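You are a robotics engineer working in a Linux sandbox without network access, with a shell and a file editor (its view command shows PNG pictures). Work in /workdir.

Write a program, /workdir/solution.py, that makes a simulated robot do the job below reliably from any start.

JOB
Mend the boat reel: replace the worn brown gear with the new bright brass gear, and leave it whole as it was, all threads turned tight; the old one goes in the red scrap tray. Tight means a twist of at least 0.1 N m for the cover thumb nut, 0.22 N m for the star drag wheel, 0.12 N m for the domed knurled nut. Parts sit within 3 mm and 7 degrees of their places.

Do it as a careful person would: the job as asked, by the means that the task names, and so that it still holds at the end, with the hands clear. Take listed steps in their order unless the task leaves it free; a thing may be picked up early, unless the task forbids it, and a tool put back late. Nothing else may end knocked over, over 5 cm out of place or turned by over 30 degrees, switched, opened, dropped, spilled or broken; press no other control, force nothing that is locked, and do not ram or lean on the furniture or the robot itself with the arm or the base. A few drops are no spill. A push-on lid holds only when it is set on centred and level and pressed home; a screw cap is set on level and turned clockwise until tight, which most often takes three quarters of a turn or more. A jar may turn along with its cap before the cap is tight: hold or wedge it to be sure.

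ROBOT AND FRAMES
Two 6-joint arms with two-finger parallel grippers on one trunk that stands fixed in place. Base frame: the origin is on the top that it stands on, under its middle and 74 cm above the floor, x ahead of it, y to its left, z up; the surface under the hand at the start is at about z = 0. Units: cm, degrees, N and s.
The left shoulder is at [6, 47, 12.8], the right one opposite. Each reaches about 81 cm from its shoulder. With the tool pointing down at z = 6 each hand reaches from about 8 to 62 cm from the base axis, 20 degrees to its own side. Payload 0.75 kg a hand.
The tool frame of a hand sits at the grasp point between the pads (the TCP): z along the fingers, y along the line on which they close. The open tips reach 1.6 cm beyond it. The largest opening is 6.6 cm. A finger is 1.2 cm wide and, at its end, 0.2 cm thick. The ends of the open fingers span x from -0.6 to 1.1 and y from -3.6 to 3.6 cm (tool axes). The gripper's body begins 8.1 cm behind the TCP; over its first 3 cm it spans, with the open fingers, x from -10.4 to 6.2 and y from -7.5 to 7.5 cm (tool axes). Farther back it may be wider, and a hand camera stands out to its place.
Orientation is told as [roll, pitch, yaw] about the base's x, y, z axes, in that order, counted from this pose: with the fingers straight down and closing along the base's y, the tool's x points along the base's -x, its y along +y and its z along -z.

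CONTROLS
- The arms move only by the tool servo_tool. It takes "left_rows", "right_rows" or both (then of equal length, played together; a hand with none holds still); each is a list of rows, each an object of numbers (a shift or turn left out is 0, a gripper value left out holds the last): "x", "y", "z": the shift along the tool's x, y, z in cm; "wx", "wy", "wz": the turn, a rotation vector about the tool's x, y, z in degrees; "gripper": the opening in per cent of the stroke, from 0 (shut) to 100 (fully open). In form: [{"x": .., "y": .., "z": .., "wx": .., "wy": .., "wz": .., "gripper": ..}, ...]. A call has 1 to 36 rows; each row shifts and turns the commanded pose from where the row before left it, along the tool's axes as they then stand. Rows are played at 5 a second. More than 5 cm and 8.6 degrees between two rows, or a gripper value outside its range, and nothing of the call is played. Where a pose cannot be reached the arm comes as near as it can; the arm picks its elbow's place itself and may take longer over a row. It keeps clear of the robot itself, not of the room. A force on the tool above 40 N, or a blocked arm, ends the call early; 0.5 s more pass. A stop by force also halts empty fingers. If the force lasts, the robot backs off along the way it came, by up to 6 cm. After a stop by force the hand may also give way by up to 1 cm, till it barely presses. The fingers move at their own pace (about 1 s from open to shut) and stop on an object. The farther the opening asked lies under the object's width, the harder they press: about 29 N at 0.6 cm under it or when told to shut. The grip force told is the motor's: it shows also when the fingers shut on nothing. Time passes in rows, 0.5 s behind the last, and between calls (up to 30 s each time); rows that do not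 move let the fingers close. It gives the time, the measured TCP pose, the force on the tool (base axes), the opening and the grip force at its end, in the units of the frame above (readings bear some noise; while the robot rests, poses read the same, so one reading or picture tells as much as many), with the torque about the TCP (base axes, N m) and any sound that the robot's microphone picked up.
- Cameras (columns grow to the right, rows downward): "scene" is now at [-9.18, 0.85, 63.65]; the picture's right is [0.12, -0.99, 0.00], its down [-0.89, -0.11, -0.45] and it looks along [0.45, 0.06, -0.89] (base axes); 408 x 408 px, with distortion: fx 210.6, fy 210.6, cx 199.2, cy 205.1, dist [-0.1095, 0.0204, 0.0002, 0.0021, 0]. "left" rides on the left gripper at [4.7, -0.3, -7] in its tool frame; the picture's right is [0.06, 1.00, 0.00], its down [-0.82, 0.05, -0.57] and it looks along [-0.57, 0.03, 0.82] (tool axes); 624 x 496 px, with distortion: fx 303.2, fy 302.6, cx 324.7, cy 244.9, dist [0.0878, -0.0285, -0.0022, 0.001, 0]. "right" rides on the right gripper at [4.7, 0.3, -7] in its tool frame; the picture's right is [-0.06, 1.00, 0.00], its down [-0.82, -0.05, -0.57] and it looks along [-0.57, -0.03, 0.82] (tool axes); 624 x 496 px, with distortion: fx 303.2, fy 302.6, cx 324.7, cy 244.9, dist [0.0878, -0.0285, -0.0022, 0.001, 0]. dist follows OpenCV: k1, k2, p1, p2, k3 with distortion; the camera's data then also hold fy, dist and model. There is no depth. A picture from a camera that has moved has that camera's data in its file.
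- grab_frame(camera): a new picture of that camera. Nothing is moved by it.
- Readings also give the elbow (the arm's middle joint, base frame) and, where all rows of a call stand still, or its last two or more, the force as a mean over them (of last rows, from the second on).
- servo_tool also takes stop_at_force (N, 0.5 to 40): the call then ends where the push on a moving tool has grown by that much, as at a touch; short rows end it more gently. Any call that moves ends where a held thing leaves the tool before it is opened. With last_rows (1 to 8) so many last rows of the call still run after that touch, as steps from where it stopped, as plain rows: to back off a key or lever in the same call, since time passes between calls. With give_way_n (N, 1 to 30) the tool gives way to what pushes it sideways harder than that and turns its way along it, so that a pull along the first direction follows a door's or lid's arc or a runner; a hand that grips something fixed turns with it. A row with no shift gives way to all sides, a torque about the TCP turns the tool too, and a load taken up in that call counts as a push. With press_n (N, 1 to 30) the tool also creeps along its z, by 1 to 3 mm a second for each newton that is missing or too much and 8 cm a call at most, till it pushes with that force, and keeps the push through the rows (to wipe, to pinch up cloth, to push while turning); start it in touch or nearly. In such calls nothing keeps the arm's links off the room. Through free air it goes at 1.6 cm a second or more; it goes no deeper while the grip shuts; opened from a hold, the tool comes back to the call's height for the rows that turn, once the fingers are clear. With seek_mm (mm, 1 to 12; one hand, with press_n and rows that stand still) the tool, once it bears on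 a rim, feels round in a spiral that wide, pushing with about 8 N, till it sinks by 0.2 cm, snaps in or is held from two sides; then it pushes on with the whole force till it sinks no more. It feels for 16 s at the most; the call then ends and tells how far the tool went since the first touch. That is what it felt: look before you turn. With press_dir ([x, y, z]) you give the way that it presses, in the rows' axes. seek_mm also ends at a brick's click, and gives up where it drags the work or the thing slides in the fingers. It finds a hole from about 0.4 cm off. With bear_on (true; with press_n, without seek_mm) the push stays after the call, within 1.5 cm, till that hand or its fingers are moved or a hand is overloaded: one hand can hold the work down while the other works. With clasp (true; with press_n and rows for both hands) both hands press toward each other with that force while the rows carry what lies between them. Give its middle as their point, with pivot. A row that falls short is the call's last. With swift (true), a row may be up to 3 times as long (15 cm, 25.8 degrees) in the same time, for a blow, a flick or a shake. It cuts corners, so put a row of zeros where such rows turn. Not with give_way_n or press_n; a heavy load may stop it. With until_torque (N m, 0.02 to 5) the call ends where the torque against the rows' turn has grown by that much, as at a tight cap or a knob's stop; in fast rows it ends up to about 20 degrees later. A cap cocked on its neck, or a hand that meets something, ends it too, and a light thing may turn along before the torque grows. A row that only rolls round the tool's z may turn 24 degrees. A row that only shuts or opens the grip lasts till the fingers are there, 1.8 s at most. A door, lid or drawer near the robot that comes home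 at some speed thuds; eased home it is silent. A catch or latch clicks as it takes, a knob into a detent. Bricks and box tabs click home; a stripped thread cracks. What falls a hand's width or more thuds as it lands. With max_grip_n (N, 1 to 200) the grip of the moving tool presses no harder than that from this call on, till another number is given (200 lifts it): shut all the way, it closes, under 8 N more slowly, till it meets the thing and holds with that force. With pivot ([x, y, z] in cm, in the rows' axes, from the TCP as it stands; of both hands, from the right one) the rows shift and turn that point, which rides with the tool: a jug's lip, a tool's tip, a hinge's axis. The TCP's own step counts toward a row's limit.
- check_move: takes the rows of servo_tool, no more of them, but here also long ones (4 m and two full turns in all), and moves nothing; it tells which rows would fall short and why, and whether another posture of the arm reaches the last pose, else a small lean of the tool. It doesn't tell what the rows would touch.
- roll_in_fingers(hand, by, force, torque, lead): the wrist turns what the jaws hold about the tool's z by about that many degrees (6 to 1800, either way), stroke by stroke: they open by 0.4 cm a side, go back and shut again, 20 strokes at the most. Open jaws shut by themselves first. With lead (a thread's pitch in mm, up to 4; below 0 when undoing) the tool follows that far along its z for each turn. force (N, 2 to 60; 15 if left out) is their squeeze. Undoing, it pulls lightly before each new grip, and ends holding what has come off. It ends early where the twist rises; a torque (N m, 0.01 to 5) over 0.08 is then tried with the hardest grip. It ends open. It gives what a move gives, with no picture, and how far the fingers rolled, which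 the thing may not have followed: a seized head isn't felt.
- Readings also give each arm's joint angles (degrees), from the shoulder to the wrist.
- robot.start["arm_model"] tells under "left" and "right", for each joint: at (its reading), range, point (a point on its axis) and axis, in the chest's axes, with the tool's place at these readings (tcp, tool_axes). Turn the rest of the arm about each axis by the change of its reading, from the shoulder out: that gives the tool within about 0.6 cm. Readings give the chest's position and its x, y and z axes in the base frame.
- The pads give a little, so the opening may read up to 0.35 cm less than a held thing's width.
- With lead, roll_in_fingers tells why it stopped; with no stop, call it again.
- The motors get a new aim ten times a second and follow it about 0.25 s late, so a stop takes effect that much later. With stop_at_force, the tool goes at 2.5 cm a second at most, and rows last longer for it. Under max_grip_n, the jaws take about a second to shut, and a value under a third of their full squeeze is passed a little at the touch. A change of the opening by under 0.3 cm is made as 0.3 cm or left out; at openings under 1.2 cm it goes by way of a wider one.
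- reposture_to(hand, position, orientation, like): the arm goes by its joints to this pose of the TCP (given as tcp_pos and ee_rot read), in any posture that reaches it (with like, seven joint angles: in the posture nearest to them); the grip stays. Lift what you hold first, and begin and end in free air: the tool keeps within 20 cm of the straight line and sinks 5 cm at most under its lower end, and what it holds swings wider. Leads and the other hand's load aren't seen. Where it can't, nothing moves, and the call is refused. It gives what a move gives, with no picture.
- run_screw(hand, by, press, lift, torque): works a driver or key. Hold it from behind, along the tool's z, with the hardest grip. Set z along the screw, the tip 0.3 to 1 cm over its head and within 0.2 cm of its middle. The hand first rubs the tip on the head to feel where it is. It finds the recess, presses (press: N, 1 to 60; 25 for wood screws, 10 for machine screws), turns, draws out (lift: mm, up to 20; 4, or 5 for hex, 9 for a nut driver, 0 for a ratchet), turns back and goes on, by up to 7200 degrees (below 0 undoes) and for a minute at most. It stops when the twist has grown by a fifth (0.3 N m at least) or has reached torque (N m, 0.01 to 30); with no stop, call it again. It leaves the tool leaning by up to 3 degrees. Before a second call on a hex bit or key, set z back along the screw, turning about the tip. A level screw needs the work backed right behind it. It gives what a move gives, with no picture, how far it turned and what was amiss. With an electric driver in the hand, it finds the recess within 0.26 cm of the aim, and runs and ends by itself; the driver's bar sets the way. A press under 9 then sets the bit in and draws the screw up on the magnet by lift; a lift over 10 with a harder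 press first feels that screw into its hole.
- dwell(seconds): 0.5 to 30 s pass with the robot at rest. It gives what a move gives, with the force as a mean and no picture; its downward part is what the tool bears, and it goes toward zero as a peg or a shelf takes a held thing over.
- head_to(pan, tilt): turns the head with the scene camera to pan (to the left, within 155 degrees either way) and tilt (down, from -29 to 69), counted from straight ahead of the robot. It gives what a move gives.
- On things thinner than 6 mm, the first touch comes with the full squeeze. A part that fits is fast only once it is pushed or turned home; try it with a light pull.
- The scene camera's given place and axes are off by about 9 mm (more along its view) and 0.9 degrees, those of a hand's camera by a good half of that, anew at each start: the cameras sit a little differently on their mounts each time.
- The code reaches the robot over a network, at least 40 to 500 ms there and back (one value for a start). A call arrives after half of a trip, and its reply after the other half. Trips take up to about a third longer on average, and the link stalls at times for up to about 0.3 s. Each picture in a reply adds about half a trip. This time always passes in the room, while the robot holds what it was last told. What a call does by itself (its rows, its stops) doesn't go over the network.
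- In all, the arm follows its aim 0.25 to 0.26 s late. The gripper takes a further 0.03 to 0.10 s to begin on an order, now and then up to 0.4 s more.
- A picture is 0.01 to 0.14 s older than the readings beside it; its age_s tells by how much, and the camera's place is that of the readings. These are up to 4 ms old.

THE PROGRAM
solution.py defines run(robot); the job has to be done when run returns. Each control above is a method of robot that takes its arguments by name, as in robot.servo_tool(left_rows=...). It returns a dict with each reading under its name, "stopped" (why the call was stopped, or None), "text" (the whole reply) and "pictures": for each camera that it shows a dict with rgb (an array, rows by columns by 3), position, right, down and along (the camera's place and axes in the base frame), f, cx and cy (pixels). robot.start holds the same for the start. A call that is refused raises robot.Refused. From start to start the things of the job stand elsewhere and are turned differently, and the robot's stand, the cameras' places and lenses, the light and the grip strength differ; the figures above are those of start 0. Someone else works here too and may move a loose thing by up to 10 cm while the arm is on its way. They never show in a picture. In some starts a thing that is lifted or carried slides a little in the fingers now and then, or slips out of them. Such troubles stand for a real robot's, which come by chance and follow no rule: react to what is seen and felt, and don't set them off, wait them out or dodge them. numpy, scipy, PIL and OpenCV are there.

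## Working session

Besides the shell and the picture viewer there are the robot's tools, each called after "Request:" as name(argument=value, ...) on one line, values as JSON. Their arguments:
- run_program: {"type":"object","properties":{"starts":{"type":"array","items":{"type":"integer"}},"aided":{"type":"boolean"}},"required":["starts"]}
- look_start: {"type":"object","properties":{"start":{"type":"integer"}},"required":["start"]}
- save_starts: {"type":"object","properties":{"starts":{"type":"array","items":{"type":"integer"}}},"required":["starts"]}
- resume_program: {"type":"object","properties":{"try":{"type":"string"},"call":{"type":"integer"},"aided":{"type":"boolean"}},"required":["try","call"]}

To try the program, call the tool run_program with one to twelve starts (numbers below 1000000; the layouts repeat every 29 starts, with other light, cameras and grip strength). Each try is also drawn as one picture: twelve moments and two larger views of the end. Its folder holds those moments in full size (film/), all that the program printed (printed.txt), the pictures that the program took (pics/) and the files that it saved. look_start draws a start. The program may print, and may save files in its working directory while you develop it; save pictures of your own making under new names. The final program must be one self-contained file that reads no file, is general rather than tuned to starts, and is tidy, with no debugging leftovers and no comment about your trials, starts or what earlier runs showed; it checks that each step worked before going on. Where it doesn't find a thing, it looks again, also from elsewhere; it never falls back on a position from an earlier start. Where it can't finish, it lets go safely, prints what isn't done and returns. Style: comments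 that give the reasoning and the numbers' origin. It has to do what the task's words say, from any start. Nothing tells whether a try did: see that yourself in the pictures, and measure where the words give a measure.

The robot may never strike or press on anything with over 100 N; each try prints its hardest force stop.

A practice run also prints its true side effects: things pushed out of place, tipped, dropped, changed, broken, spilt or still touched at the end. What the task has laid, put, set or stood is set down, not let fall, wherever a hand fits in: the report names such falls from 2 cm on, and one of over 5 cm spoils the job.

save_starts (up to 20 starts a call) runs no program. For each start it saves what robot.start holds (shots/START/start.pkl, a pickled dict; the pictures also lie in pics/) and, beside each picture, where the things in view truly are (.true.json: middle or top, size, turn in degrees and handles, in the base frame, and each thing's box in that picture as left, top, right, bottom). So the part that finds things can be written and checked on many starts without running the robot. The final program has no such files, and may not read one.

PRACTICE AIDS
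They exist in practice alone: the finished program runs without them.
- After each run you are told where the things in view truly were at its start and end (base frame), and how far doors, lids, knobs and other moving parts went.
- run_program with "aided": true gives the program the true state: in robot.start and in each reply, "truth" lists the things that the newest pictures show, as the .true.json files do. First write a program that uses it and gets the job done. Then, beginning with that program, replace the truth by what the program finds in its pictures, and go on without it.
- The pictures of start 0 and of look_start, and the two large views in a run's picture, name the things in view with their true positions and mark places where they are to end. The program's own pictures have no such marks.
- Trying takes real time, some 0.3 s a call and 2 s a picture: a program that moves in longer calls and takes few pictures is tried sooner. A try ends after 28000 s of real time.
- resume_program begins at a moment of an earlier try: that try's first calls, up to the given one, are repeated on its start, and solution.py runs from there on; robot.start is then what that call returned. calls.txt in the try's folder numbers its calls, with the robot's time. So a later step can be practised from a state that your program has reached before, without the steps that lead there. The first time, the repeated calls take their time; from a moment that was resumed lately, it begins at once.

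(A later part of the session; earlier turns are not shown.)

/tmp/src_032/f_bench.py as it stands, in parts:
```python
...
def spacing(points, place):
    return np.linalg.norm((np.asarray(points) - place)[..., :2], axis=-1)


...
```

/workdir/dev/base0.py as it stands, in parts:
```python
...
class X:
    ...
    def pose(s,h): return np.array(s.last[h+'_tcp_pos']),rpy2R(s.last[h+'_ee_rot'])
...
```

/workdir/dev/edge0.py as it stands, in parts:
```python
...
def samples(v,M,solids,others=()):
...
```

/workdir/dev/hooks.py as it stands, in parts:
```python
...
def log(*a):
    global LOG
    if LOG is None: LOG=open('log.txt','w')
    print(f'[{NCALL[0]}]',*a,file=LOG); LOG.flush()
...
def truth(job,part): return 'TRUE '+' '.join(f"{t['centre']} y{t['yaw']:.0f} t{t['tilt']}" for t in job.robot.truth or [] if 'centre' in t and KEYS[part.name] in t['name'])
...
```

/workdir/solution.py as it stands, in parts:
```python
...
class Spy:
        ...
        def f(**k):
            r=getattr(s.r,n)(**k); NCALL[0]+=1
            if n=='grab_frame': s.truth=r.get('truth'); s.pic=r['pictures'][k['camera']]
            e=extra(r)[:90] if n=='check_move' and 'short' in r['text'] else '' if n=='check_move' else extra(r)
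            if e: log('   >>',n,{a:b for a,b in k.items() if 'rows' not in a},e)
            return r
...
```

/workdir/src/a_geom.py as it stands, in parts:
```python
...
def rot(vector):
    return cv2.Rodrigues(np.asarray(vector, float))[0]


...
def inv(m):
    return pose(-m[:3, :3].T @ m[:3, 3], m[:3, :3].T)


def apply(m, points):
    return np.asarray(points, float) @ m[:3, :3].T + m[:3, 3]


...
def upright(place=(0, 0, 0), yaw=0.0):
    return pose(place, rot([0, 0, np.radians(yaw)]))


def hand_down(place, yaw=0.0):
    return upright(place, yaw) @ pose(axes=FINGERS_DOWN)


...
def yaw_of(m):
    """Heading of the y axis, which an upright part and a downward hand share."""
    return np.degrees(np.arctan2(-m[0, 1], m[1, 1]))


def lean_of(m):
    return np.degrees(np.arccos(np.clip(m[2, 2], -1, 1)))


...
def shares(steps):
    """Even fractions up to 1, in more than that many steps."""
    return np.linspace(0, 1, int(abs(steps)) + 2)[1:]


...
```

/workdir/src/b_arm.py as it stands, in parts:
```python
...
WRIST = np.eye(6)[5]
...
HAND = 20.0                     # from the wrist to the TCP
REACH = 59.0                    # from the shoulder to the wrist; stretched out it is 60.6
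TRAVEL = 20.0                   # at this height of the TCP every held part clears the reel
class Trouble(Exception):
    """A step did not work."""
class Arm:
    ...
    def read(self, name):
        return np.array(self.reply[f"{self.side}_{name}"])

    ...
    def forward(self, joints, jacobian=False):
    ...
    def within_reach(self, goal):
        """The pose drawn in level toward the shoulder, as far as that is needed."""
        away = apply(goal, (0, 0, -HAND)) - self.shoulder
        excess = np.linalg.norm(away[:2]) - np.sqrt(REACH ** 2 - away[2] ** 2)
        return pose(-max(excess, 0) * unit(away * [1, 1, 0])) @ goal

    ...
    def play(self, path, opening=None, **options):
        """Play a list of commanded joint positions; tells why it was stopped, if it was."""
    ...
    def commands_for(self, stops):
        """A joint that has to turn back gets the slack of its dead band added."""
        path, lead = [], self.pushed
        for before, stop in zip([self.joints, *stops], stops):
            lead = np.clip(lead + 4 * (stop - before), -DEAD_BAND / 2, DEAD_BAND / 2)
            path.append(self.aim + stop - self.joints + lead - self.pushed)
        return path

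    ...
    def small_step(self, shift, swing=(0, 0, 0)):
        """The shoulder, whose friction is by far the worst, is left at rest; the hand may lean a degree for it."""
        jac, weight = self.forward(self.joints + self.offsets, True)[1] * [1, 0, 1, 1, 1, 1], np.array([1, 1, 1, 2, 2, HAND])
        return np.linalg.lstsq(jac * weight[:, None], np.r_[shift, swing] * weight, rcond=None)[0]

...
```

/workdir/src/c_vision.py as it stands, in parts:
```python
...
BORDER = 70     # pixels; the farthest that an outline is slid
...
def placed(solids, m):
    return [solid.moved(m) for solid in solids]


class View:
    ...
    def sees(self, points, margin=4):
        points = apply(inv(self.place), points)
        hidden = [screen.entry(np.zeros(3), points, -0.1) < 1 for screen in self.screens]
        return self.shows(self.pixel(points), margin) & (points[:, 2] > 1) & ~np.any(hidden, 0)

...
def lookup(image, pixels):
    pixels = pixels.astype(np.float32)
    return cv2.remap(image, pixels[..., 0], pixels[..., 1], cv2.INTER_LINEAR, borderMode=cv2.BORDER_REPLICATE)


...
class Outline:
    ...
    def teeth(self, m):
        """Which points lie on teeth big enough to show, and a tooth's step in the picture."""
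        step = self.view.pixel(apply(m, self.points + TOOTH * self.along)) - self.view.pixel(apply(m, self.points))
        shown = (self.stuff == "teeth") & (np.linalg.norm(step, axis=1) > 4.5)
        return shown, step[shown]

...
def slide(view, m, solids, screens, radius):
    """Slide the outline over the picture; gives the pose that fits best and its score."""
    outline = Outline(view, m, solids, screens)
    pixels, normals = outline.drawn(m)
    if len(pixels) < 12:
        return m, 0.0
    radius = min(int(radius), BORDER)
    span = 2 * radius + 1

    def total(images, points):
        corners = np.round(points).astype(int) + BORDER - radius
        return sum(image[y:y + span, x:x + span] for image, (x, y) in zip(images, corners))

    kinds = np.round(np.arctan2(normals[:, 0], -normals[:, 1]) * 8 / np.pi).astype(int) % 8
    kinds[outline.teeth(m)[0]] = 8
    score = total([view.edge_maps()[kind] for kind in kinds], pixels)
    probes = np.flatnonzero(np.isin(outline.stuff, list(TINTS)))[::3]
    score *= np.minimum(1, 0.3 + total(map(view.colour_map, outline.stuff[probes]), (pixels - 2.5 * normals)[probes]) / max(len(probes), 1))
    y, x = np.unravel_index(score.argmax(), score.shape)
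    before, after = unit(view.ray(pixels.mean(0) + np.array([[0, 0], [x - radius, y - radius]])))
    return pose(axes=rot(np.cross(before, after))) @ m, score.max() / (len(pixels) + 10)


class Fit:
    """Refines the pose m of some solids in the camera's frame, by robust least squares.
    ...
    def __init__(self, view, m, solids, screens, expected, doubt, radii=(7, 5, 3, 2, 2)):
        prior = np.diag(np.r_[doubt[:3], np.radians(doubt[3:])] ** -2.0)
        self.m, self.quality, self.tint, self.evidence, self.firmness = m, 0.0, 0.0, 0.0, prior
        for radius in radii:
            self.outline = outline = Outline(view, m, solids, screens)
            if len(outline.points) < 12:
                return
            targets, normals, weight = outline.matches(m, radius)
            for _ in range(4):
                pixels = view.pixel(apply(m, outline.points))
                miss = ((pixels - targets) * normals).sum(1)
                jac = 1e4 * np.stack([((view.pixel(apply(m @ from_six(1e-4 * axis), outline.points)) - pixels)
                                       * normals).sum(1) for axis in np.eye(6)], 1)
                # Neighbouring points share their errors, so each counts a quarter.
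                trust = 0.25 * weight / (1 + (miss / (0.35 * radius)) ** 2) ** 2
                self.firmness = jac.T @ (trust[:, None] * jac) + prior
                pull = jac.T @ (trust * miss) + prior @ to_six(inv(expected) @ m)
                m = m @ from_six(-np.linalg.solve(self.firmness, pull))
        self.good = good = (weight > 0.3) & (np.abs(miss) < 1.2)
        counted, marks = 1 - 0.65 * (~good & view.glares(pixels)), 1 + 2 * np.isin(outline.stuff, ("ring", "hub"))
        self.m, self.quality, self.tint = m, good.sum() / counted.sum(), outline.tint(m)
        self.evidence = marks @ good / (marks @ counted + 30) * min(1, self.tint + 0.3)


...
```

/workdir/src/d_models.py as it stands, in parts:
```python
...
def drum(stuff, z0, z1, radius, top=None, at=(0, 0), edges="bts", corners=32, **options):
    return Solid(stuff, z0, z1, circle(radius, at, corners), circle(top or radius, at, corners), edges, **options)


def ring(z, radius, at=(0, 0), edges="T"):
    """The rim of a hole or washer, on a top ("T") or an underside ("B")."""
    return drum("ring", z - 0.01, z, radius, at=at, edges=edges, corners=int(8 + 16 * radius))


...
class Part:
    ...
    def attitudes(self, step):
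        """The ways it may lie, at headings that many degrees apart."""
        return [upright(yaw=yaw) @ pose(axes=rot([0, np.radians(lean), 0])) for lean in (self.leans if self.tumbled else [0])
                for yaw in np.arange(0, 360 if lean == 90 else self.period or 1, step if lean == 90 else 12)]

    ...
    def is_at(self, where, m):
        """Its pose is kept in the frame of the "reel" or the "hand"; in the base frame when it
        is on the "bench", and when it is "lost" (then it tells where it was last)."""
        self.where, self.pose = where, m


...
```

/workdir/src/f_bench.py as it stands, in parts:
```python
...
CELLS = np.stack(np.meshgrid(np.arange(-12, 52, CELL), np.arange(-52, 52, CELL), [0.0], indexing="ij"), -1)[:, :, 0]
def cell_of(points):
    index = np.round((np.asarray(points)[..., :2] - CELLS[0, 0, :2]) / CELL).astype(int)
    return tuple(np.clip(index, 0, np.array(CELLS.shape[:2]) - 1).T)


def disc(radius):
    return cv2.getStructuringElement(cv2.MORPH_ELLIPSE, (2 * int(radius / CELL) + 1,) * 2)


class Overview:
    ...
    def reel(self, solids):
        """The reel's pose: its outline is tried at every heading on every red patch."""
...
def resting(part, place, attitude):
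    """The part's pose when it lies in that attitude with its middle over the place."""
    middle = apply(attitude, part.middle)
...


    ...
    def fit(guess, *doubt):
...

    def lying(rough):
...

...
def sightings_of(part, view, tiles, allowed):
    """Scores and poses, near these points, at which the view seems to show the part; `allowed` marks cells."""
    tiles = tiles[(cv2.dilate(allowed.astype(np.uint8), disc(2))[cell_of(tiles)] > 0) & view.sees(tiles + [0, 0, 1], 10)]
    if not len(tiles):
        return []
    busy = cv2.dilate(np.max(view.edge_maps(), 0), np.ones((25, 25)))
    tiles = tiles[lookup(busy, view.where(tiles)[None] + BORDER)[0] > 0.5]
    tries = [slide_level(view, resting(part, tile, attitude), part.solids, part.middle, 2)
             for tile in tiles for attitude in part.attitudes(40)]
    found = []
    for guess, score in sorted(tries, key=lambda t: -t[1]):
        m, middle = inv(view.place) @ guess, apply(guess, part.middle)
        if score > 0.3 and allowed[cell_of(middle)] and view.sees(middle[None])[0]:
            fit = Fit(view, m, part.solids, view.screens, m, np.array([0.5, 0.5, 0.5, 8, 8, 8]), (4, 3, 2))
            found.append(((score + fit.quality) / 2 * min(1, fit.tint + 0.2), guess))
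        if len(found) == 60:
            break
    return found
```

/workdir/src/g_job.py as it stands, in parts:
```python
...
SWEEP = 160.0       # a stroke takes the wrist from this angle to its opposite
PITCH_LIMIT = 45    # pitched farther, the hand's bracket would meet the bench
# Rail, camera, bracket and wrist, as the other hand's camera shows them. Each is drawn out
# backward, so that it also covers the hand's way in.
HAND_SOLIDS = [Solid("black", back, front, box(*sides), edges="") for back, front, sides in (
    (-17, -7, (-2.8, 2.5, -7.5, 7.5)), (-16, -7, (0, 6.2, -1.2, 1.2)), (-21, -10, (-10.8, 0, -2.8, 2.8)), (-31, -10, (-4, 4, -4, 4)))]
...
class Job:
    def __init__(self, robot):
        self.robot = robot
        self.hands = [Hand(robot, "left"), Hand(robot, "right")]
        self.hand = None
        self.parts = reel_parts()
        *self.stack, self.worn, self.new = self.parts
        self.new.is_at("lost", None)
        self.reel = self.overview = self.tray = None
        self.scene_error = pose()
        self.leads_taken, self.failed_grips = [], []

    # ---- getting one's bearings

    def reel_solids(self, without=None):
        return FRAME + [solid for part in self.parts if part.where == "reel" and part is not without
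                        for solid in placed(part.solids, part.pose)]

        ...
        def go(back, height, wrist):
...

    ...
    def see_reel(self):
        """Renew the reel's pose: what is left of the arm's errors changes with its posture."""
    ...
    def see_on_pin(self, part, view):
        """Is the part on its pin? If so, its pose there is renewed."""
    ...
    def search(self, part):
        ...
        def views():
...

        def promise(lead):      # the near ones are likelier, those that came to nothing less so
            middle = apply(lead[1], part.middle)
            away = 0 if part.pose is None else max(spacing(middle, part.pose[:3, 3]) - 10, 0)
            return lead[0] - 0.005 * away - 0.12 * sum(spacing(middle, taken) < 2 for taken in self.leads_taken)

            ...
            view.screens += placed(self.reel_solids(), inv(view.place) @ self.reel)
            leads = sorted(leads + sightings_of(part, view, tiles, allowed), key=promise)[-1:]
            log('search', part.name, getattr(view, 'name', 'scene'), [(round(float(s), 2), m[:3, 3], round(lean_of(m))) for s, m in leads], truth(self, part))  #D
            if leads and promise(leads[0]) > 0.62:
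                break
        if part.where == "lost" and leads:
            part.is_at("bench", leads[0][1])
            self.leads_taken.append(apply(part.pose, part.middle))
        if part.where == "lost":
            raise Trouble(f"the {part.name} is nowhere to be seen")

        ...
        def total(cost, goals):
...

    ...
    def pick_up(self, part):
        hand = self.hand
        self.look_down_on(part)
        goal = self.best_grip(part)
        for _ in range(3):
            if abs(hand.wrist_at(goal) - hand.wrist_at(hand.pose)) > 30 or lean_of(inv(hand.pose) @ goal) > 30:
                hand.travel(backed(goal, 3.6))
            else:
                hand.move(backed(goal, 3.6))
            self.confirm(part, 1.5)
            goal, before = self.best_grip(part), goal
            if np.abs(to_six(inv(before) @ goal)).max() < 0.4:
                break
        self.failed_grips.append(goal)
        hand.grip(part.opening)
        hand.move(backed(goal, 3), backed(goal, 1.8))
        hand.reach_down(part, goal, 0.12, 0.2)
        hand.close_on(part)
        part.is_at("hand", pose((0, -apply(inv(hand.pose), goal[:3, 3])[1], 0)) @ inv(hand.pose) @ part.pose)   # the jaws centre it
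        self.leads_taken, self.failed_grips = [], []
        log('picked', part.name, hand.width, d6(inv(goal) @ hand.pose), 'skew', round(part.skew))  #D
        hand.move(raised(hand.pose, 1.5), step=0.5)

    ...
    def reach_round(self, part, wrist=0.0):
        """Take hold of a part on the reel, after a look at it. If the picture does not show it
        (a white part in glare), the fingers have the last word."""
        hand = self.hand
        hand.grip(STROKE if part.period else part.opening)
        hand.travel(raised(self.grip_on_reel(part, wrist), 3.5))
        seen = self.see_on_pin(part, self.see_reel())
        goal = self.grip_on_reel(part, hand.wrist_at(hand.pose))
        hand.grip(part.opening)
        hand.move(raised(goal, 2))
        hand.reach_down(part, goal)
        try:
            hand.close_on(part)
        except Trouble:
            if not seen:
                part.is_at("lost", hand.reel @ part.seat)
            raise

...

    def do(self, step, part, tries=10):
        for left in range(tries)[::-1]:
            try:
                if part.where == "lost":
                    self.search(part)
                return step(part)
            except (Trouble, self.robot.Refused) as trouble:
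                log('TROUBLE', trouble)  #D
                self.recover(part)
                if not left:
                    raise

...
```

```bash
cd /workdir && cp -r src backup/src_043 && cat dev/ed.py && python3 - <<'EOF'
import re
def sub(f,a,b):
    s=open(f).read(); assert s.count(a)==1,(f,a,s.count(a)); open(f,'w').write(s.replace(a,b))
sub('src/f_bench.py','''            found.append(((score + fit.quality) / 2 * min(1, fit.tint + 0.2), guess))
''','''            tiny = part.radius * view.focal[0] / m[2, 3] < 4.2     # pixels: any speck may look like that
            found.append(((score + fit.quality) / 2 * min(1, fit.tint + 0.2) * (0.8 if tiny else 1), guess))
''')
s=open('src/g_job.py').read()
a=s.index("        def promise(lead):"); b=s.index('        if part.where == "lost":\n            raise Trouble(f"the {part.name} is nowhere')
s=s[:a]+'''        def middle(lead):
            return apply(lead[1], part.middle)

        def promise(lead):      # a place that came to nothing before is less likely
            return lead[0] - 0.12 * sum(spacing(middle(lead), taken) < 2 for taken in self.leads_taken)

        for view in views():
            view.screens += placed(self.reel_solids(), inv(view.place) @ self.reel)
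            for score, m in sightings_of(part, view, tiles, allowed):
                far = 0 if part.pose is None else max(spacing(m[:3, 3], part.pose[:3, 3]) - 10, 0)
                self.leads.append((score - 0.005 * far, m))
            self.leads.sort(key=promise)
            log('search', part.name, getattr(view, 'name', 'scene'), [(round(float(s), 2), m[:3, 3], round(lean_of(m))) for s, m in self.leads[-1:]], truth(self, part))  #D
            if self.leads and promise(self.leads[-1]) > 0.62:
                break
        if part.where == "lost" and self.leads:
            part.is_at("bench", self.leads[-1][1])
            self.leads_taken.append(middle(self.leads[-1]))
            self.leads = [lead for lead in self.leads if spacing(middle(lead), self.leads_taken[-1]) > 2]
'''+s[b:]
open('src/g_job.py','w').write(s)
sub('src/g_job.py','''        self.scene_error = pose()
        self.leads_taken, self.failed_grips = [], []
''','''        self.scene_error = pose()
        self.forget_attempts()

    def forget_attempts(self):
        """Places where the part in hand was sighted or sought, and grips on it that failed."""
        self.leads, self.leads_taken, self.failed_grips = [], [], []
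''')
sub('src/g_job.py','''# the jaws centre it
        self.leads_taken, self.failed_grips = [], []
''','''# the jaws centre it
        self.forget_attempts()
''')
sub('src/g_job.py','''    def do(self, step, part, tries=10):
''','''    def do(self, step, part, tries=10):
        self.forget_attempts()
''')
sub('src/g_job.py','"""Places where the part in hand was sighted or sought, and grips on it that failed."""','"""Where the present step\'s part was sighted, where it was sought in vain, and which grips on it failed."""')
EOF
grep -h "search new gear" runs/042_start*/log.txt | cut -c1-160; python3 -c "import pyflakes; print('pyflakes')"; python3 -c "import pycodestyle; print('pcs')"; awk '{ if (length($0)>120 && $0 !~ /#D$/) n++ } END {print n}' src/*.py
```

```text
def sub(f,a,b,n=1):
    f=f if '/' in f else '/workdir/src/'+f
    s=open(f).read(); assert s.count(a)>=1,(f,a); assert n==0 or s.count(a)==1,('many',f,a); open(f,'w').write(s.replace(a,b))
def between(f,a,b,new):
    f=f if '/' in f else '/workdir/src/'+f
    s=open(f).read(); i=s.index(a); j=s.index(b,i+1) if b else len(s); open(f,'w').write(s[:i]+new+s[j:])
[519] search new gear scene [(0.66, array([ 15.11, -18.67,   0.41]), 0)] TRUE [16.4, -18.9, 1.6] y155 t0
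[548] search new gear scene [(0.67, array([  9.03, -23.1 ,   0.41]), 0)] TRUE [9.4, -23.6, 0.8] y-130 t0
[537] search new gear scene [(0.71, array([ 13.88, -12.9 ,   0.41]), 0)] TRUE [13.5, -12.2, 0.8] y-55 t0
[549] search new gear scene [(0.56, array([ 33.  , -13.69,   0.41]), 0)] TRUE [33.6, -14.4, 1.2] y-25 t14
[551] search new gear scene [(0.6, array([ 18.39, -15.04,   0.41]), 0)] TRUE [33.6, -14.4, 1.2] y-25 t14
[553] search new gear scene [(0.6, array([ 18.39, -15.04,   0.41]), 0)] TRUE [33.6, -14.4, 1.2] y-25 t14
[555] search new gear p0555 [(0.64, array([ 33.19, -14.14,   0.41]), 0)] TRUE [33.6, -14.4, 1.2] y-25 t14
[512] search new gear scene [(0.6, array([ 29.07, -19.82,   0.41]), 0)] TRUE [28.9, -19.9, 1.6] y-138 t0
[514] search new gear scene [(0.6, array([ 29.07, -19.82,   0.41]), 0)] TRUE [28.9, -19.9, 1.6] y-138 t0
[516] search new gear scene [(0.65, array([ 29.36, -19.89,   0.41]), 0)] TRUE [28.9, -19.9, 1.6] y-138 t0
[522] search new gear scene [(0.65, array([  7.6 , -23.2 ,   0.41]), 0)] TRUE [8.2, -22.9, 1.3] y-166 t19
[494] search new gear scene [(0.62, array([ 29.83, -19.53,   0.41]), 0)] TRUE [26.4, -20.6, 1.6] y-47 t0
[494] search new gear scene [(0.59, array([ 30.4 , -16.03,   0.41]), 0)] TRUE [29.8, -16.0, 1.6] y-53 t0
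[496] search new gear scene [(0.65, array([ 30.94, -15.93,   0.41]), 0)] TRUE [29.8, -16.0, 1.6] y-53 t0
24Traceback (most recent call last):
  File "<string>", line 1, in <module>
    import pyflakes; print('pyflakes')
    ^^^^^^^^^^^^^^^
ModuleNotFoundError: No module named 'pyflakes'
Traceback (most recent call last):
  File "<string>", line 1, in <module>
    import pycodestyle; print('pcs')
    ^^^^^^^^^^^^^^^^^^
ModuleNotFoundError: No module named 'pycodestyle'
```

```bash
cd /workdir && awk '{ if (length($0)>120 && $0 !~ /#D$/) print FILENAME":"FNR": "$0 }' src/*.py
```

```text
src/b_arm.py:136:         return [dict(zip(("x", "y", "z", "wx", "wy", "wz"), map(float, [*step[:3], *np.degrees(step[3:])]))) for step in steps]
src/b_arm.py:185:         return [self.within_reach(m) for m in poses + [hand_down([*start[:2, 3], max(TRAVEL, start[2, 3])], yaw_of(start))]]
src/b_arm.py:206:         jac, weight = self.forward(self.joints + self.offsets, True)[1] * [1, 0, 1, 1, 1, 1], np.array([1, 1, 1, 2, 2, HAND])
src/b_arm.py:262:         return self.play(self.commands_for([self.joints + WRIST * angle + self.small_step(rot([0, 0, angle]) @ crank - crank)
src/c_vision.py:155:         wave = sum(np.exp(2j * np.pi * t) * np.cos(np.pi * t / 2) ** 2 * lookup(self.channels, across + t * teeth[:, None])
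src/c_vision.py:170:             self.maps = [np.pad(cv2.GaussianBlur(cv2.dilate(np.clip(edge / 1.5, 0, 1), np.ones((3, 3))), (0, 0), 1.5), BORDER)
src/c_vision.py:270:     score *= np.minimum(1, 0.3 + total(map(view.colour_map, outline.stuff[probes]), (pixels - 2.5 * normals)[probes]) / max(len(probes), 1))
src/d_models.py:56: NEW_GEAR = [drum("teeth", 0, 1.0, 1.84, edges="T", corners=36), drum("hub", 1.0, 1.48, 0.99, edges="T"), ring(1.48, 0.57),
src/d_models.py:68:     def __init__(self, name, solids, seat, grips, width, period=0, thread=0.0, tight=0.0, leans=(0, 90, 180), reversible=False):
src/d_models.py:85:         return [upright(yaw=yaw) @ pose(axes=rot([0, np.radians(lean), 0])) for lean in (self.leans if self.tumbled else [0])
src/f_bench.py:122:         tries = sorted((slid(resting(part, place, attitude), radius) for attitude in part.attitudes(15)), key=lambda t: -t[1])
src/f_bench.py:123:         found += [lying(guess) for lean in part.leans for guess in [g for g, _ in tries if abs(lean_of(g) - lean) < 1][:4]]
src/f_bench.py:136:     tiles = tiles[(cv2.dilate(allowed.astype(np.uint8), disc(2))[cell_of(tiles)] > 0) & view.sees(tiles + [0, 0, 1], 10)]
src/g_job.py:11:     (-17, -7, (-2.8, 2.5, -7.5, 7.5)), (-16, -7, (0, 6.2, -1.2, 1.2)), (-21, -10, (-10.8, 0, -2.8, 2.8)), (-31, -10, (-4, 4, -4, 4)))]
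src/g_job.py:111:         for back, height, wrist in ((16, 20.5, 0), (7, 23, 50), (0, 21, -60), (12, 20, -25), (0, 21, -15), (3, 21, 100)):
src/g_job.py:115:             fit = Fit(view, slide(view, m, solids, view.screens, 60)[0], solids, view.screens, m, np.array([2, 2, 2, 4, 4, 4]))
src/g_job.py:141:                     starts = [slide(view, pose((0, 0, depth)) @ m, part.solids, view.screens, 30)[0] for depth in (0, 0.3, 0.6)]
src/g_job.py:142:                     fit = max([fit] + [Fit(view, start, part.solids, view.screens, start, 2 * doubt) for start in starts],
src/g_job.py:154:         fit = Fit(view, slide(view, m, solids, view.screens, 8)[0], solids, view.screens, m, np.array([0.2, 0.2, 0.2, 0.5, 0.5, 0.5]))
src/g_job.py:190:         allowed &= (spacing(CELLS, 0) > 6) & np.any([spacing(CELLS, hand.shoulder) < REACH + 2 for hand in self.hands], 0)
src/g_job.py:250:         margins = [room - max(part.radius, 2.6), spacing(CELLS, 0) - 13, shaft[0] + 7 - CELLS[..., 0], np.full(room.shape, wanted)]
src/g_job.py:263:         points = [apply(self.reel, np.vstack([solid.corners, solid.samples[:, :3]])[::3]) for solid in self.reel_solids()]
src/g_job.py:363:         part.is_at("hand", pose((0, -apply(inv(hand.pose), goal[:3, 3])[1], 0)) @ inv(hand.pose) @ part.pose)   # the jaws centre it
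src/g_job.py:598:         if self.see_on_pin(part, self.see_reel()) and (part.pose[2, 3] > part.seat[2, 3] + 0.45 or lean_of(part.pose) > 6):
```

```bash
cd /workdir && cat > /tmp/e1.py <<'EOF'
exec(open('/workdir/dev/ed.py').read())
s=open('src/a_geom.py').read()
open('src/a_geom.py','w').write('''"""Replace the worn drive gear of a boat reel.

The reel is stripped from the top down (domed nut, handle, star drag wheel, spacer sleeve,
two thumb nuts, cover) and the parts are laid on the bench. The worn gear goes into the
scrap tray, the new one onto the shaft, and the rest goes back in the reverse order.

The parts fit their pins within a millimetre or so, while the arms' readings are off by
many times that. So a hand first finds its camera's place from its own fingers, and its
joints' offsets from several views of the reel. Before every close move it fits the known
outlines of the reel and of the held part to one picture, so that only their relative place
counts. A step that fails raises Trouble; the part is then sought again and the step repeated.
"""

'''+s)
sub('b_arm.py','''        return [dict(zip(("x", "y", "z", "wx", "wy", "wz"), map(float, [*step[:3], *np.degrees(step[3:])]))) for step in steps]
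''','''        keys = ("x", "y", "z", "wx", "wy", "wz")
        return [dict(zip(keys, map(float, [*step[:3], *np.degrees(step[3:])]))) for step in steps]
''')
sub('b_arm.py','''        return [self.within_reach(m) for m in poses + [hand_down([*start[:2, 3], max(TRAVEL, start[2, 3])], yaw_of(start))]]
''','''        poses.append(hand_down([*start[:2, 3], max(TRAVEL, start[2, 3])], yaw_of(start)))
        return [self.within_reach(m) for m in poses]
''')
sub('b_arm.py','''        jac, weight = self.forward(self.joints + self.offsets, True)[1] * [1, 0, 1, 1, 1, 1], np.array([1, 1, 1, 2, 2, HAND])
''','''        jac = self.forward(self.joints + self.offsets, True)[1] * [1, 0, 1, 1, 1, 1]
        weight = np.array([1, 1, 1, 2, 2, HAND])
''')
sub('b_arm.py','''        return self.play(self.commands_for([self.joints + WRIST * angle + self.small_step(rot([0, 0, angle]) @ crank - crank)
                                            for angle in np.radians(degrees) * shares(degrees / step)]), **options)
''','''        stops = [self.joints + WRIST * angle + self.small_step(rot([0, 0, angle]) @ crank - crank)
                 for angle in np.radians(degrees) * shares(degrees / step)]
        return self.play(self.commands_for(stops), **options)
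''')
sub('c_vision.py','''        wave = sum(np.exp(2j * np.pi * t) * np.cos(np.pi * t / 2) ** 2 * lookup(self.channels, across + t * teeth[:, None])
                   for t in np.arange(-5, 6) / 6)
''','''        wave = sum(np.exp(2j * np.pi * t) * np.cos(np.pi * t / 2) ** 2
                   * lookup(self.channels, across + t * teeth[:, None]) for t in np.arange(-5, 6) / 6)
''')
sub('c_vision.py','''            self.maps = [np.pad(cv2.GaussianBlur(cv2.dilate(np.clip(edge / 1.5, 0, 1), np.ones((3, 3))), (0, 0), 1.5), BORDER)
                         for edge in edges + [np.sqrt(xx + yy) - 0.5]]
''','''            edges.append(np.sqrt(xx + yy) - 0.5)
            widened = [cv2.dilate(np.clip(edge / 1.5, 0, 1), np.ones((3, 3))) for edge in edges]
            self.maps = [np.pad(cv2.GaussianBlur(edge, (0, 0), 1.5), BORDER) for edge in widened]
''')
sub('c_vision.py','''    score *= np.minimum(1, 0.3 + total(map(view.colour_map, outline.stuff[probes]), (pixels - 2.5 * normals)[probes]) / max(len(probes), 1))
''','''    tinted = total(map(view.colour_map, outline.stuff[probes]), (pixels - 2.5 * normals)[probes])
    score *= np.minimum(1, 0.3 + tinted / max(len(probes), 1))
''')
sub('d_models.py','''NEW_GEAR = [drum("teeth", 0, 1.0, 1.84, edges="T", corners=36), drum("hub", 1.0, 1.48, 0.99, edges="T"), ring(1.48, 0.57),
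            drum("teeth", 0, 0.01, 1.78, edges="B", corners=36), ring(0, 0.57, edges="B")]
''','''NEW_GEAR = [drum("teeth", 0, 1.0, 1.84, edges="T", corners=36), drum("hub", 1.0, 1.48, 0.99, edges="T"),
            ring(1.48, 0.57), drum("teeth", 0, 0.01, 1.78, edges="B", corners=36), ring(0, 0.57, edges="B")]
''')
sub('d_models.py','''period=0, thread=0.0, tight=0.0, leans=(0, 90, 180), reversible=False):
''','''period=0, thread=0.0, tight=0.0,
                 leans=(0, 90, 180), reversible=False):
''')
sub('d_models.py','''        return [upright(yaw=yaw) @ pose(axes=rot([0, np.radians(lean), 0])) for lean in (self.leans if self.tumbled else [0])
''','''        return [upright(yaw=yaw) @ pose(axes=rot([0, np.radians(lean), 0]))
                for lean in (self.leans if self.tumbled else [0])
''')
sub('f_bench.py','''        tries = sorted((slid(resting(part, place, attitude), radius) for attitude in part.attitudes(15)), key=lambda t: -t[1])
        found += [lying(guess) for lean in part.leans for guess in [g for g, _ in tries if abs(lean_of(g) - lean) < 1][:4]]
''','''        tries = [slid(resting(part, place, attitude), radius) for attitude in part.attitudes(15)]
        tries.sort(key=lambda t: -t[1])
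        for lean in part.leans:
            found += map(lying, [guess for guess, _ in tries if abs(lean_of(guess) - lean) < 1][:4])
''')
sub('f_bench.py','''    tiles = tiles[(cv2.dilate(allowed.astype(np.uint8), disc(2))[cell_of(tiles)] > 0) & view.sees(tiles + [0, 0, 1], 10)]
''','''    near = cv2.dilate(allowed.astype(np.uint8), disc(2)) > 0
    tiles = tiles[near[cell_of(tiles)] & view.sees(tiles + [0, 0, 1], 10)]
''')
sub('g_job.py','''    (-17, -7, (-2.8, 2.5, -7.5, 7.5)), (-16, -7, (0, 6.2, -1.2, 1.2)), (-21, -10, (-10.8, 0, -2.8, 2.8)), (-31, -10, (-4, 4, -4, 4)))]
''','''    (-17, -7, (-2.8, 2.5, -7.5, 7.5)), (-16, -7, (0, 6.2, -1.2, 1.2)),
    (-21, -10, (-10.8, 0, -2.8, 2.8)), (-31, -10, (-4, 4, -4, 4)))]
''')
sub('g_job.py','''        for back, height, wrist in ((16, 20.5, 0), (7, 23, 50), (0, 21, -60), (12, 20, -25), (0, 21, -15), (3, 21, 100)):
            go(back, height, wrist)
''','''        for viewpoint in VIEWPOINTS:
            go(*viewpoint)
''')
sub('g_job.py','''PITCH_LIMIT = 45    # pitched farther, the hand's bracket would meet the bench
''','''PITCH_LIMIT = 45    # pitched farther, the hand's bracket would meet the bench
# Distance from the shaft, height and wrist angle: unlike enough to tell the joints' offsets apart.
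VIEWPOINTS = [(16, 20.5, 0), (7, 23, 50), (0, 21, -60), (12, 20, -25), (0, 21, -15), (3, 21, 100)]
''')
sub('g_job.py','''            fit = Fit(view, slide(view, m, solids, view.screens, 60)[0], solids, view.screens, m, np.array([2, 2, 2, 4, 4, 4]))
''','''            start = slide(view, m, solids, view.screens, 60)[0]
            fit = Fit(view, start, solids, view.screens, m, np.array([2, 2, 2, 4, 4, 4]))
''')
sub('g_job.py','''                    starts = [slide(view, pose((0, 0, depth)) @ m, part.solids, view.screens, 30)[0] for depth in (0, 0.3, 0.6)]
                    fit = max([fit] + [Fit(view, start, part.solids, view.screens, start, 2 * doubt) for start in starts],
                              key=lambda f: f.quality + 0.08 * (f is fit))
''','''                    starts = [slide(view, pose((0, 0, depth)) @ m, part.solids, view.screens, 30)[0]
                              for depth in (0, 0.3, 0.6)]
                    slid = [Fit(view, start, part.solids, view.screens, start, 2 * doubt) for start in starts]
                    fit = max([fit] + slid, key=lambda f: f.quality + 0.08 * (f is fit))
''')
sub('g_job.py','''        fit = Fit(view, slide(view, m, solids, view.screens, 8)[0], solids, view.screens, m, np.array([0.2, 0.2, 0.2, 0.5, 0.5, 0.5]))
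''','''        start = slide(view, m, solids, view.screens, 8)[0]
        fit = Fit(view, start, solids, view.screens, m, np.array([0.2, 0.2, 0.2, 0.5, 0.5, 0.5]))
''')
sub('g_job.py','''        allowed &= (spacing(CELLS, 0) > 6) & np.any([spacing(CELLS, hand.shoulder) < REACH + 2 for hand in self.hands], 0)
''','''        allowed &= spacing(CELLS, 0) > 6       # the foot of the head's post
        allowed &= np.any([spacing(CELLS, hand.shoulder) < REACH + 2 for hand in self.hands], 0)
''')
sub('g_job.py','''        margins = [room - max(part.radius, 2.6), spacing(CELLS, 0) - 13, shaft[0] + 7 - CELLS[..., 0], np.full(room.shape, wanted)]
        margins += [CELLS[..., 0] + 3] + [spacing(CELLS, point) - 10.4 for point in tall[tall[:, 2] > 9.7]]
''','''        margins = [np.full(room.shape, wanted), room - max(part.radius, 2.6), spacing(CELLS, 0) - 13,
                   shaft[0] + 7 - CELLS[..., 0], CELLS[..., 0] + 3]
        margins += [spacing(CELLS, point) - 10.4 for point in tall[tall[:, 2] > 9.7]]
''')
sub('g_job.py','''        part.is_at("hand", pose((0, -apply(inv(hand.pose), goal[:3, 3])[1], 0)) @ inv(hand.pose) @ part.pose)   # the jaws centre it
''','''        off_centre = apply(inv(hand.pose), goal[:3, 3])[1]      # the closing jaws have taken that out
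        part.is_at("hand", pose((0, -off_centre, 0)) @ inv(hand.pose) @ part.pose)
''')
sub('g_job.py','''        if self.see_on_pin(part, self.see_reel()) and (part.pose[2, 3] > part.seat[2, 3] + 0.45 or lean_of(part.pose) > 6):
''','''        seen = self.see_on_pin(part, self.see_reel())
        if seen and (part.pose[2, 3] > part.seat[2, 3] + 0.45 or lean_of(part.pose) > 6):
''')
EOF
python3 /tmp/e1.py && cat > final.sh <<'EOF'
#!/bin/bash
cd /workdir; python3 - <<'PY'
import glob,re
s='\n\n\n'.join(''.join(l for l in open(f) if not l.rstrip().endswith('#D')).strip('\n') for f in sorted(glob.glob('src/[a-h]_*.py')))+'\n'
open('solution.py','w').write(s)
PY
python3 -m py_compile solution.py; grep -n "log(\|truth\|view\.name\|peek" solution.py | grep -v np.log; wc -l solution.py
EOF
chmod +x final.sh; ./final.sh; awk '{ if (length($0)>120) print FNR": "$0 }' solution.py
python3 - <<'EOF'
import ast,re,collections
s=open('/workdir/solution.py').read(); t=ast.parse(s)
defs=set()
for n in ast.walk(t):
    if isinstance(n,(ast.FunctionDef,ast.ClassDef)): defs.add(n.name)
    if isinstance(n,ast.Name) and isinstance(n.ctx,ast.Store): defs.add(n.id)
    if isinstance(n,ast.Attribute) and isinstance(n.ctx,ast.Store): defs.add(n.attr)
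use=collections.Counter()
for n in ast.walk(t):
    if isinstance(n,ast.Name) and isinstance(n.ctx,ast.Load): use[n.id]+=1
    if isinstance(n,ast.Attribute) and isinstance(n.ctx,ast.Load): use['.'+n.attr]+=1
print([d for d in defs if not use[d] and not use['.'+d]])
attrs={n.attr for n in ast.walk(t) if isinstance(n,ast.Attribute) and isinstance(n.ctx,ast.Store)}
print([a for a in attrs if not use['.'+a]])
EOF
```

```text
1747 solution.py
1357:         points = [apply(self.reel, np.vstack([solid.corners, solid.samples[:, :3]])[::3]) for solid in self.reel_solids()]
['_', 'run']
['outline', 'good']
```

```bash
cd /workdir && cat > /tmp/e2.py <<'EOF'
exec(open('/workdir/dev/ed.py').read())
sub('c_vision.py','self.outline = outline = Outline','outline = Outline')
sub('c_vision.py','        self.good = good = (weight > 0.3) & (np.abs(miss) < 1.2)\n','        good = (weight > 0.3) & (np.abs(miss) < 1.2)\n        self.good, self.outline = good, outline  #D\n')
sub('g_job.py','''        points = [apply(self.reel, np.vstack([solid.corners, solid.samples[:, :3]])[::3]) for solid in self.reel_solids()]
''','''        points = [apply(self.reel, np.vstack([solid.corners, solid.samples[:, :3]])[::3])
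                  for solid in self.reel_solids()]
''')
EOF
python3 /tmp/e2.py; ./final.sh; cp solution.py backup/final_044.py
```

```text
1748 solution.py
```

Request:
run_program(starts=[1001,1002,1003,1004,1005,1006])

```text
start 1001: the program ran to its end; ended at 1738 s after 1280 calls; force stops 0; side effects: none; picture: runs/044_start1001/film.png
truly, at the start (base frame, cm): bright brass gear middle [16.4, -18.9, 1.6], turned 155.0 degrees; gear case cover middle [22.0, 1.0, 9.9], turned -90.0 degrees; twin knob handle middle [22.0, -0.3, 15.6], turned -90.0 degrees; cover thumb nut middle [24.1, 3.8, 11.3], turned -90.0 degrees; cover thumb nut middle [19.9, 3.8, 11.3], turned -90.0 degrees; star drag wheel middle [22.0, -0.5, 13.2], turned -90.0 degrees; domed knurled nut middle [22.0, -0.3, 15.3], turned -90.0 degrees; red scrap tray top [21.3, 18.0, 0.4], turned -90.0 degrees; red scrap tray middle [21.3, 18.0, 1.1], turned -90.0 degrees; leaflet middle [52.8, 3.1, 13.3], turned -82.0 degrees; yellow parts board middle [20.3, -23.1, 0.9], turned -78.0 degrees; surf reel spool middle [30.8, 38.8, 3.0], turned -90.0 degrees; clutch hood middle [20.3, 38.5, 1.7], turned -90.0 degrees
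truly, at the end (base frame, cm): gear case cover middle [22.0, 0.9, 9.9], turned -90.0 degrees; white spacer sleeve middle [22.0, -0.3, 11.5], turned 155.0 degrees; twin knob handle middle [22.0, -0.3, 15.6], turned -91.0 degrees; cover thumb nut middle [24.1, 3.8, 11.3], turned 69.0 degrees; cover thumb nut middle [19.9, 3.8, 11.3], turned 146.0 degrees; star drag wheel middle [22.2, -0.3, 13.2], turned 2.0 degrees; domed knurled nut middle [22.0, -0.3, 15.3], turned -80.0 degrees; worn brown gear middle [21.5, 19.0, 1.2], turned -94.0 degrees; red scrap tray top [21.3, 18.0, 0.4], turned -90.0 degrees; surf reel spool middle [30.8, 38.8, 3.0], turned -90.0 degrees; surf reel rotor middle [30.6, 50.5, 3.7], turned -90.0 degrees; clutch hood middle [20.3, 38.5, 1.7], turned -90.0 degrees; white parts board middle [27.2, 45.0, 0.8], turned -90.0 degrees; roller clutch middle [19.8, 46.2, 1.6], turned -90.0 degrees; pinion bearing middle [19.8, 52.8, 1.6], turned -90.0 degrees; yellow parts board middle [20.3, -23.1, 0.9], turned -78.0 degrees

start 1002: the program ran to its end; ended at 1976 s after 1206 calls; force stops 0; side effects: none; picture: runs/044_start1002/film.png
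truly, at the start (base frame, cm): bright brass gear middle [22.3, -19.6, 1.6], turned -105.0 degrees; gear case cover middle [27.0, 6.0, 9.9], turned -90.0 degrees; twin knob handle middle [27.0, 4.7, 15.6], turned -90.0 degrees; cover thumb nut middle [29.1, 8.8, 11.3], turned -90.0 degrees; cover thumb nut middle [24.9, 8.8, 11.3], turned -90.0 degrees; star drag wheel middle [27.0, 4.5, 13.2], turned -90.0 degrees; domed knurled nut middle [27.0, 4.7, 15.3], turned -90.0 degrees; red scrap tray top [26.3, 23.0, 0.4], turned -90.0 degrees; red scrap tray middle [26.3, 23.0, 1.1], turned -90.0 degrees; leaflet middle [58.0, 6.8, 13.3], turned -97.0 degrees; surf reel spool middle [35.8, 43.8, 3.0], turned -90.0 degrees; clutch hood middle [25.3, 43.5, 1.7], turned -90.0 degrees; yellow parts board middle [26.9, -19.9, 0.9], turned -100.0 degrees
truly, at the end (base frame, cm): gear case cover middle [27.0, 6.0, 9.9], turned -90.0 degrees; twin knob handle middle [27.0, 4.7, 15.6], turned -90.0 degrees; cover thumb nut middle [29.1, 8.8, 11.3], turned -2.0 degrees; cover thumb nut middle [24.9, 8.8, 11.3], turned 20.0 degrees; star drag wheel middle [27.1, 4.9, 13.2], turned 59.0 degrees; domed knurled nut middle [27.0, 4.7, 15.3], turned 33.0 degrees; worn brown gear middle [26.4, 23.3, 1.2], turned -107.0 degrees; red scrap tray top [26.3, 23.0, 0.4], turned -90.0 degrees; surf reel spool middle [35.8, 43.8, 3.0], turned -90.0 degrees; clutch hood middle [25.3, 43.5, 1.7], turned -90.0 degrees; roller clutch middle [24.8, 51.2, 1.6], turned -90.0 degrees; white parts board middle [32.2, 50.0, 0.8], turned -90.0 degrees; surf reel rotor middle [35.6, 55.5, 3.7], turned -90.0 degrees; pinion bearing middle [24.8, 57.8, 1.6], turned -90.0 degrees; red scrap tray middle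 [26.3, 23.0, 1.1], turned -90.0 degrees; yellow parts board middle [26.9, -19.9, 0.9], turned -100.0 degrees

start 1003: the program ran to its end; ended at 1016 s after 600 calls; force stops 0; side effects: none; picture: runs/044_start1003/film.png
truly, at the start (base frame, cm): bright brass gear middle [34.7, -9.1, 1.2], turned 20.0 degrees; gear case cover middle [27.0, 1.0, 9.9], turned -90.0 degrees; twin knob handle middle [27.0, -0.3, 15.6], turned -90.0 degrees; cover thumb nut middle [29.1, 3.8, 11.3], turned -90.0 degrees; cover thumb nut middle [24.9, 3.8, 11.3], turned -90.0 degrees; star drag wheel middle [27.0, -0.5, 13.2], turned -90.0 degrees; domed knurled nut middle [27.0, -0.3, 15.3], turned -90.0 degrees; red scrap tray top [26.3, 18.0, 0.4], turned -90.0 degrees; red scrap tray middle [26.3, 18.0, 1.1], turned -90.0 degrees; yellow parts board middle [31.9, -23.8, 0.9], turned -83.0 degrees; leaflet middle [58.2, -4.2, 13.3], turned -81.0 degrees; clutch hood middle [25.3, 38.5, 1.7], turned -90.0 degrees; surf reel spool middle [35.8, 38.8, 3.0], turned -90.0 degrees
truly, at the end (base frame, cm): bright brass gear middle [18.5, -7.5, 0.8], turned 84.0 degrees; gear case cover middle [8.7, 22.5, 1.5], turned -113.0 degrees; white spacer sleeve middle [11.1, 15.8, 1.2], turned -104.0 degrees; twin knob handle middle [13.5, -5.9, 1.7], turned -111.0 degrees; cover thumb nut middle [15.7, 19.0, 0.7], turned -57.0 degrees; cover thumb nut middle [6.0, 11.6, 0.7], turned -70.0 degrees; star drag wheel middle [12.4, 8.8, 0.5], turned 119.0 degrees; domed knurled nut middle [16.7, 13.5, 0.8], turned -72.0 degrees; worn brown gear middle [26.0, 17.7, 1.2], turned -130.0 degrees; red scrap tray top [26.3, 18.0, 0.4], turned -90.0 degrees; yellow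 parts board middle [31.9, -23.8, 0.9], turned -83.0 degrees; surf reel spool middle [35.8, 38.8, 3.0], turned -90.0 degrees; clutch hood middle [25.3, 38.5, 1.7], turned -90.0 degrees; roller clutch middle [24.8, 46.2, 1.6], turned -90.0 degrees; surf reel rotor middle [35.6, 50.5, 3.7], turned -90.0 degrees; white parts board middle [32.2, 45.0, 0.8], turned -90.0 degrees
Stopped, because there is no room for the hand at the new gear.
Not done: mount the new gear, mount the cover, mount the near thumb nut, mount the far thumb nut, mount the spacer sleeve, mount the star drag wheel, mount the handle, mount the domed nut, inspect the worn gear

start 1004: the program ran to its end; ended at 1778 s after 1198 calls; force stops 0; side effects: none; picture: runs/044_start1004/film.png
truly, at the start (base frame, cm): bright brass gear middle [9.4, -23.6, 0.8], turned -130.0 degrees; gear case cover middle [27.0, -4.0, 9.9], turned -90.0 degrees; white spacer sleeve middle [27.0, -5.3, 11.5], turned -90.0 degrees; twin knob handle middle [27.0, -5.3, 15.6], turned -90.0 degrees; cover thumb nut middle [29.1, -1.2, 11.3], turned -90.0 degrees; cover thumb nut middle [24.9, -1.2, 11.3], turned -90.0 degrees; star drag wheel middle [27.0, -5.5, 13.2], turned -90.0 degrees; domed knurled nut middle [27.0, -5.3, 15.3], turned -90.0 degrees; red scrap tray top [26.3, 13.0, 0.4], turned -90.0 degrees; red scrap tray middle [26.3, 13.0, 1.1], turned -90.0 degrees; yellow parts board middle [31.2, -26.0, 0.9], turned -90.0 degrees; surf reel spool middle [35.8, 33.8, 3.0], turned -90.0 degrees; clutch hood middle [25.3, 33.5, 1.7], turned -90.0 degrees; leaflet middle [59.1, -3.6, 13.3], turned -91.0 degrees; roller clutch middle [24.8, 41.2, 1.6], turned -90.0 degrees; white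 parts board middle [32.2, 40.0, 0.8], turned -90.0 degrees
truly, at the end (base frame, cm): gear case cover middle [27.0, -4.1, 9.9], turned -89.0 degrees; twin knob handle middle [27.0, -5.3, 15.6], turned -91.0 degrees; cover thumb nut middle [24.9, -1.2, 11.3], turned 53.0 degrees; star drag wheel middle [27.2, -5.4, 13.2], turned -26.0 degrees; domed knurled nut middle [27.0, -5.3, 15.3], turned 43.0 degrees; worn brown gear middle [26.1, 12.8, 1.2], turned -13.0 degrees; red scrap tray top [26.3, 13.0, 0.4], turned -90.0 degrees; surf reel spool middle [35.8, 33.8, 3.0], turned -90.0 degrees; surf reel rotor middle [35.6, 45.5, 3.7], turned -90.0 degrees; roller clutch middle [24.8, 41.2, 1.6], turned -90.0 degrees; clutch hood middle [25.3, 33.5, 1.7], turned -90.0 degrees; pinion bearing middle [24.8, 47.8, 1.6], turned -90.0 degrees; white parts board middle [32.2, 40.0, 0.8], turned -90.0 degrees; yellow parts board middle [31.2, -26.0, 0.9], turned -90.0 degrees; red scrap tray middle [26.3, 13.0, 1.1], turned -90.0 degrees; leaflet middle [60.7, 59.0, 13.3], turned -90.0 degrees

start 1005: the program ran to its end; ended at 1632 s after 1131 calls; force stops 0; side effects: none; picture: runs/044_start1005/film.png
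truly, at the start (base frame, cm): bright brass gear middle [15.6, -15.4, 1.6], turned 45.0 degrees; gear case cover middle [22.0, 1.0, 9.9], turned -90.0 degrees; twin knob handle middle [22.0, -0.3, 15.6], turned -90.0 degrees; cover thumb nut middle [24.1, 3.8, 11.3], turned -90.0 degrees; cover thumb nut middle [19.9, 3.8, 11.3], turned -90.0 degrees; star drag wheel middle [22.0, -0.5, 13.2], turned -90.0 degrees; domed knurled nut middle [22.0, -0.3, 15.3], turned -90.0 degrees; red scrap tray top [21.3, 18.0, 0.4], turned -90.0 degrees; red scrap tray middle [21.3, 18.0, 1.1], turned -90.0 degrees; leaflet middle [51.2, 3.5, 13.3], turned -73.0 degrees; yellow parts board middle [16.7, -22.5, 0.9], turned -116.0 degrees; surf reel spool middle [30.8, 38.8, 3.0], turned -90.0 degrees; clutch hood middle [20.3, 38.5, 1.7], turned -90.0 degrees; white parts board middle [27.2, 45.0, 0.8], turned -90.0 degrees
truly, at the end (base frame, cm): gear case cover middle [22.0, 1.0, 9.9], turned -90.0 degrees; twin knob handle middle [22.0, -0.3, 15.6], turned -90.0 degrees; cover thumb nut middle [24.1, 3.8, 11.3], turned 64.0 degrees; cover thumb nut middle [19.9, 3.8, 11.3], turned 83.0 degrees; star drag wheel middle [21.8, -0.2, 13.2], turned 166.0 degrees; domed knurled nut middle [22.0, -0.3, 15.3], turned -33.0 degrees; worn brown gear middle [21.1, 18.1, 1.2], turned -80.0 degrees; red scrap tray top [21.3, 18.0, 0.4], turned -90.0 degrees; surf reel spool middle [30.8, 38.8, 3.0], turned -90.0 degrees; clutch hood middle [20.3, 38.5, 1.7], turned -90.0 degrees; surf reel rotor middle [30.6, 50.5, 3.7], turned -90.0 degrees; white parts board middle [27.2, 45.0, 0.8], turned -90.0 degrees; roller clutch middle [19.8, 46.2, 1.6], turned -90.0 degrees; pinion bearing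 middle [19.8, 52.8, 1.6], turned -90.0 degrees; yellow parts board middle [16.7, -22.5, 0.9], turned -116.0 degrees; red scrap tray middle [21.3, 18.0, 1.1], turned -90.0 degrees

start 1006: the program ran to its end; ended at 1889 s after 1190 calls; force stops 0; side effects: none; picture: runs/044_start1006/film.png
truly, at the start (base frame, cm): bright brass gear middle [22.4, -15.9, 1.6], turned -24.0 degrees; gear case cover middle [22.0, -4.0, 9.9], turned -90.0 degrees; twin knob handle middle [22.0, -5.3, 15.6], turned -90.0 degrees; cover thumb nut middle [24.1, -1.2, 11.3], turned -90.0 degrees; cover thumb nut middle [19.9, -1.2, 11.3], turned -90.0 degrees; star drag wheel middle [22.0, -5.5, 13.2], turned -90.0 degrees; domed knurled nut middle [22.0, -5.3, 15.3], turned -90.0 degrees; red scrap tray top [21.3, 13.0, 0.4], turned -90.0 degrees; surf reel rotor middle [30.6, 45.5, 3.7], turned -90.0 degrees; surf reel spool middle [30.8, 33.8, 3.0], turned -90.0 degrees; pinion bearing middle [19.8, 47.8, 1.6], turned -90.0 degrees; white parts board middle [27.2, 40.0, 0.8], turned -90.0 degrees; roller clutch middle [19.8, 41.2, 1.6], turned -90.0 degrees; yellow parts board middle [24.7, -28.1, 0.9], turned -75.0 degrees; clutch hood middle [20.3, 33.5, 1.7], turned -90.0 degrees; leaflet middle [56.2, -12.9, 13.3], turned -92.0 degrees
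truly, at the end (base frame, cm): gear case cover middle [22.0, -4.1, 9.9], turned -90.0 degrees; twin knob handle middle [22.0, -5.3, 15.6], turned -91.0 degrees; cover thumb nut middle [19.9, -1.2, 11.3], turned 71.0 degrees; star drag wheel middle [22.1, -5.1, 13.2], turned 59.0 degrees; domed knurled nut middle [22.0, -5.3, 15.3], turned 45.0 degrees; worn brown gear middle [21.8, 13.3, 1.2], turned 13.0 degrees; red scrap tray top [21.3, 13.0, 0.4], turned -90.0 degrees; surf reel spool middle [30.8, 33.8, 3.0], turned -90.0 degrees; surf reel rotor middle [30.6, 45.5, 3.7], turned -90.0 degrees; white parts board middle [27.2, 40.0, 0.8], turned -90.0 degrees; roller clutch middle [19.8, 41.2, 1.6], turned -90.0 degrees; clutch hood middle [20.3, 33.5, 1.7], turned -90.0 degrees; pinion bearing middle [19.8, 47.8, 1.6], turned -90.0 degrees; yellow parts board middle [24.7, -28.1, 0.9], turned -75.0 degrees; leaflet middle [55.7, 59.0, 13.3], turned -90.0 degrees; red scrap tray middle [21.3, 13.0, 1.1], turned -90.0 degrees
```

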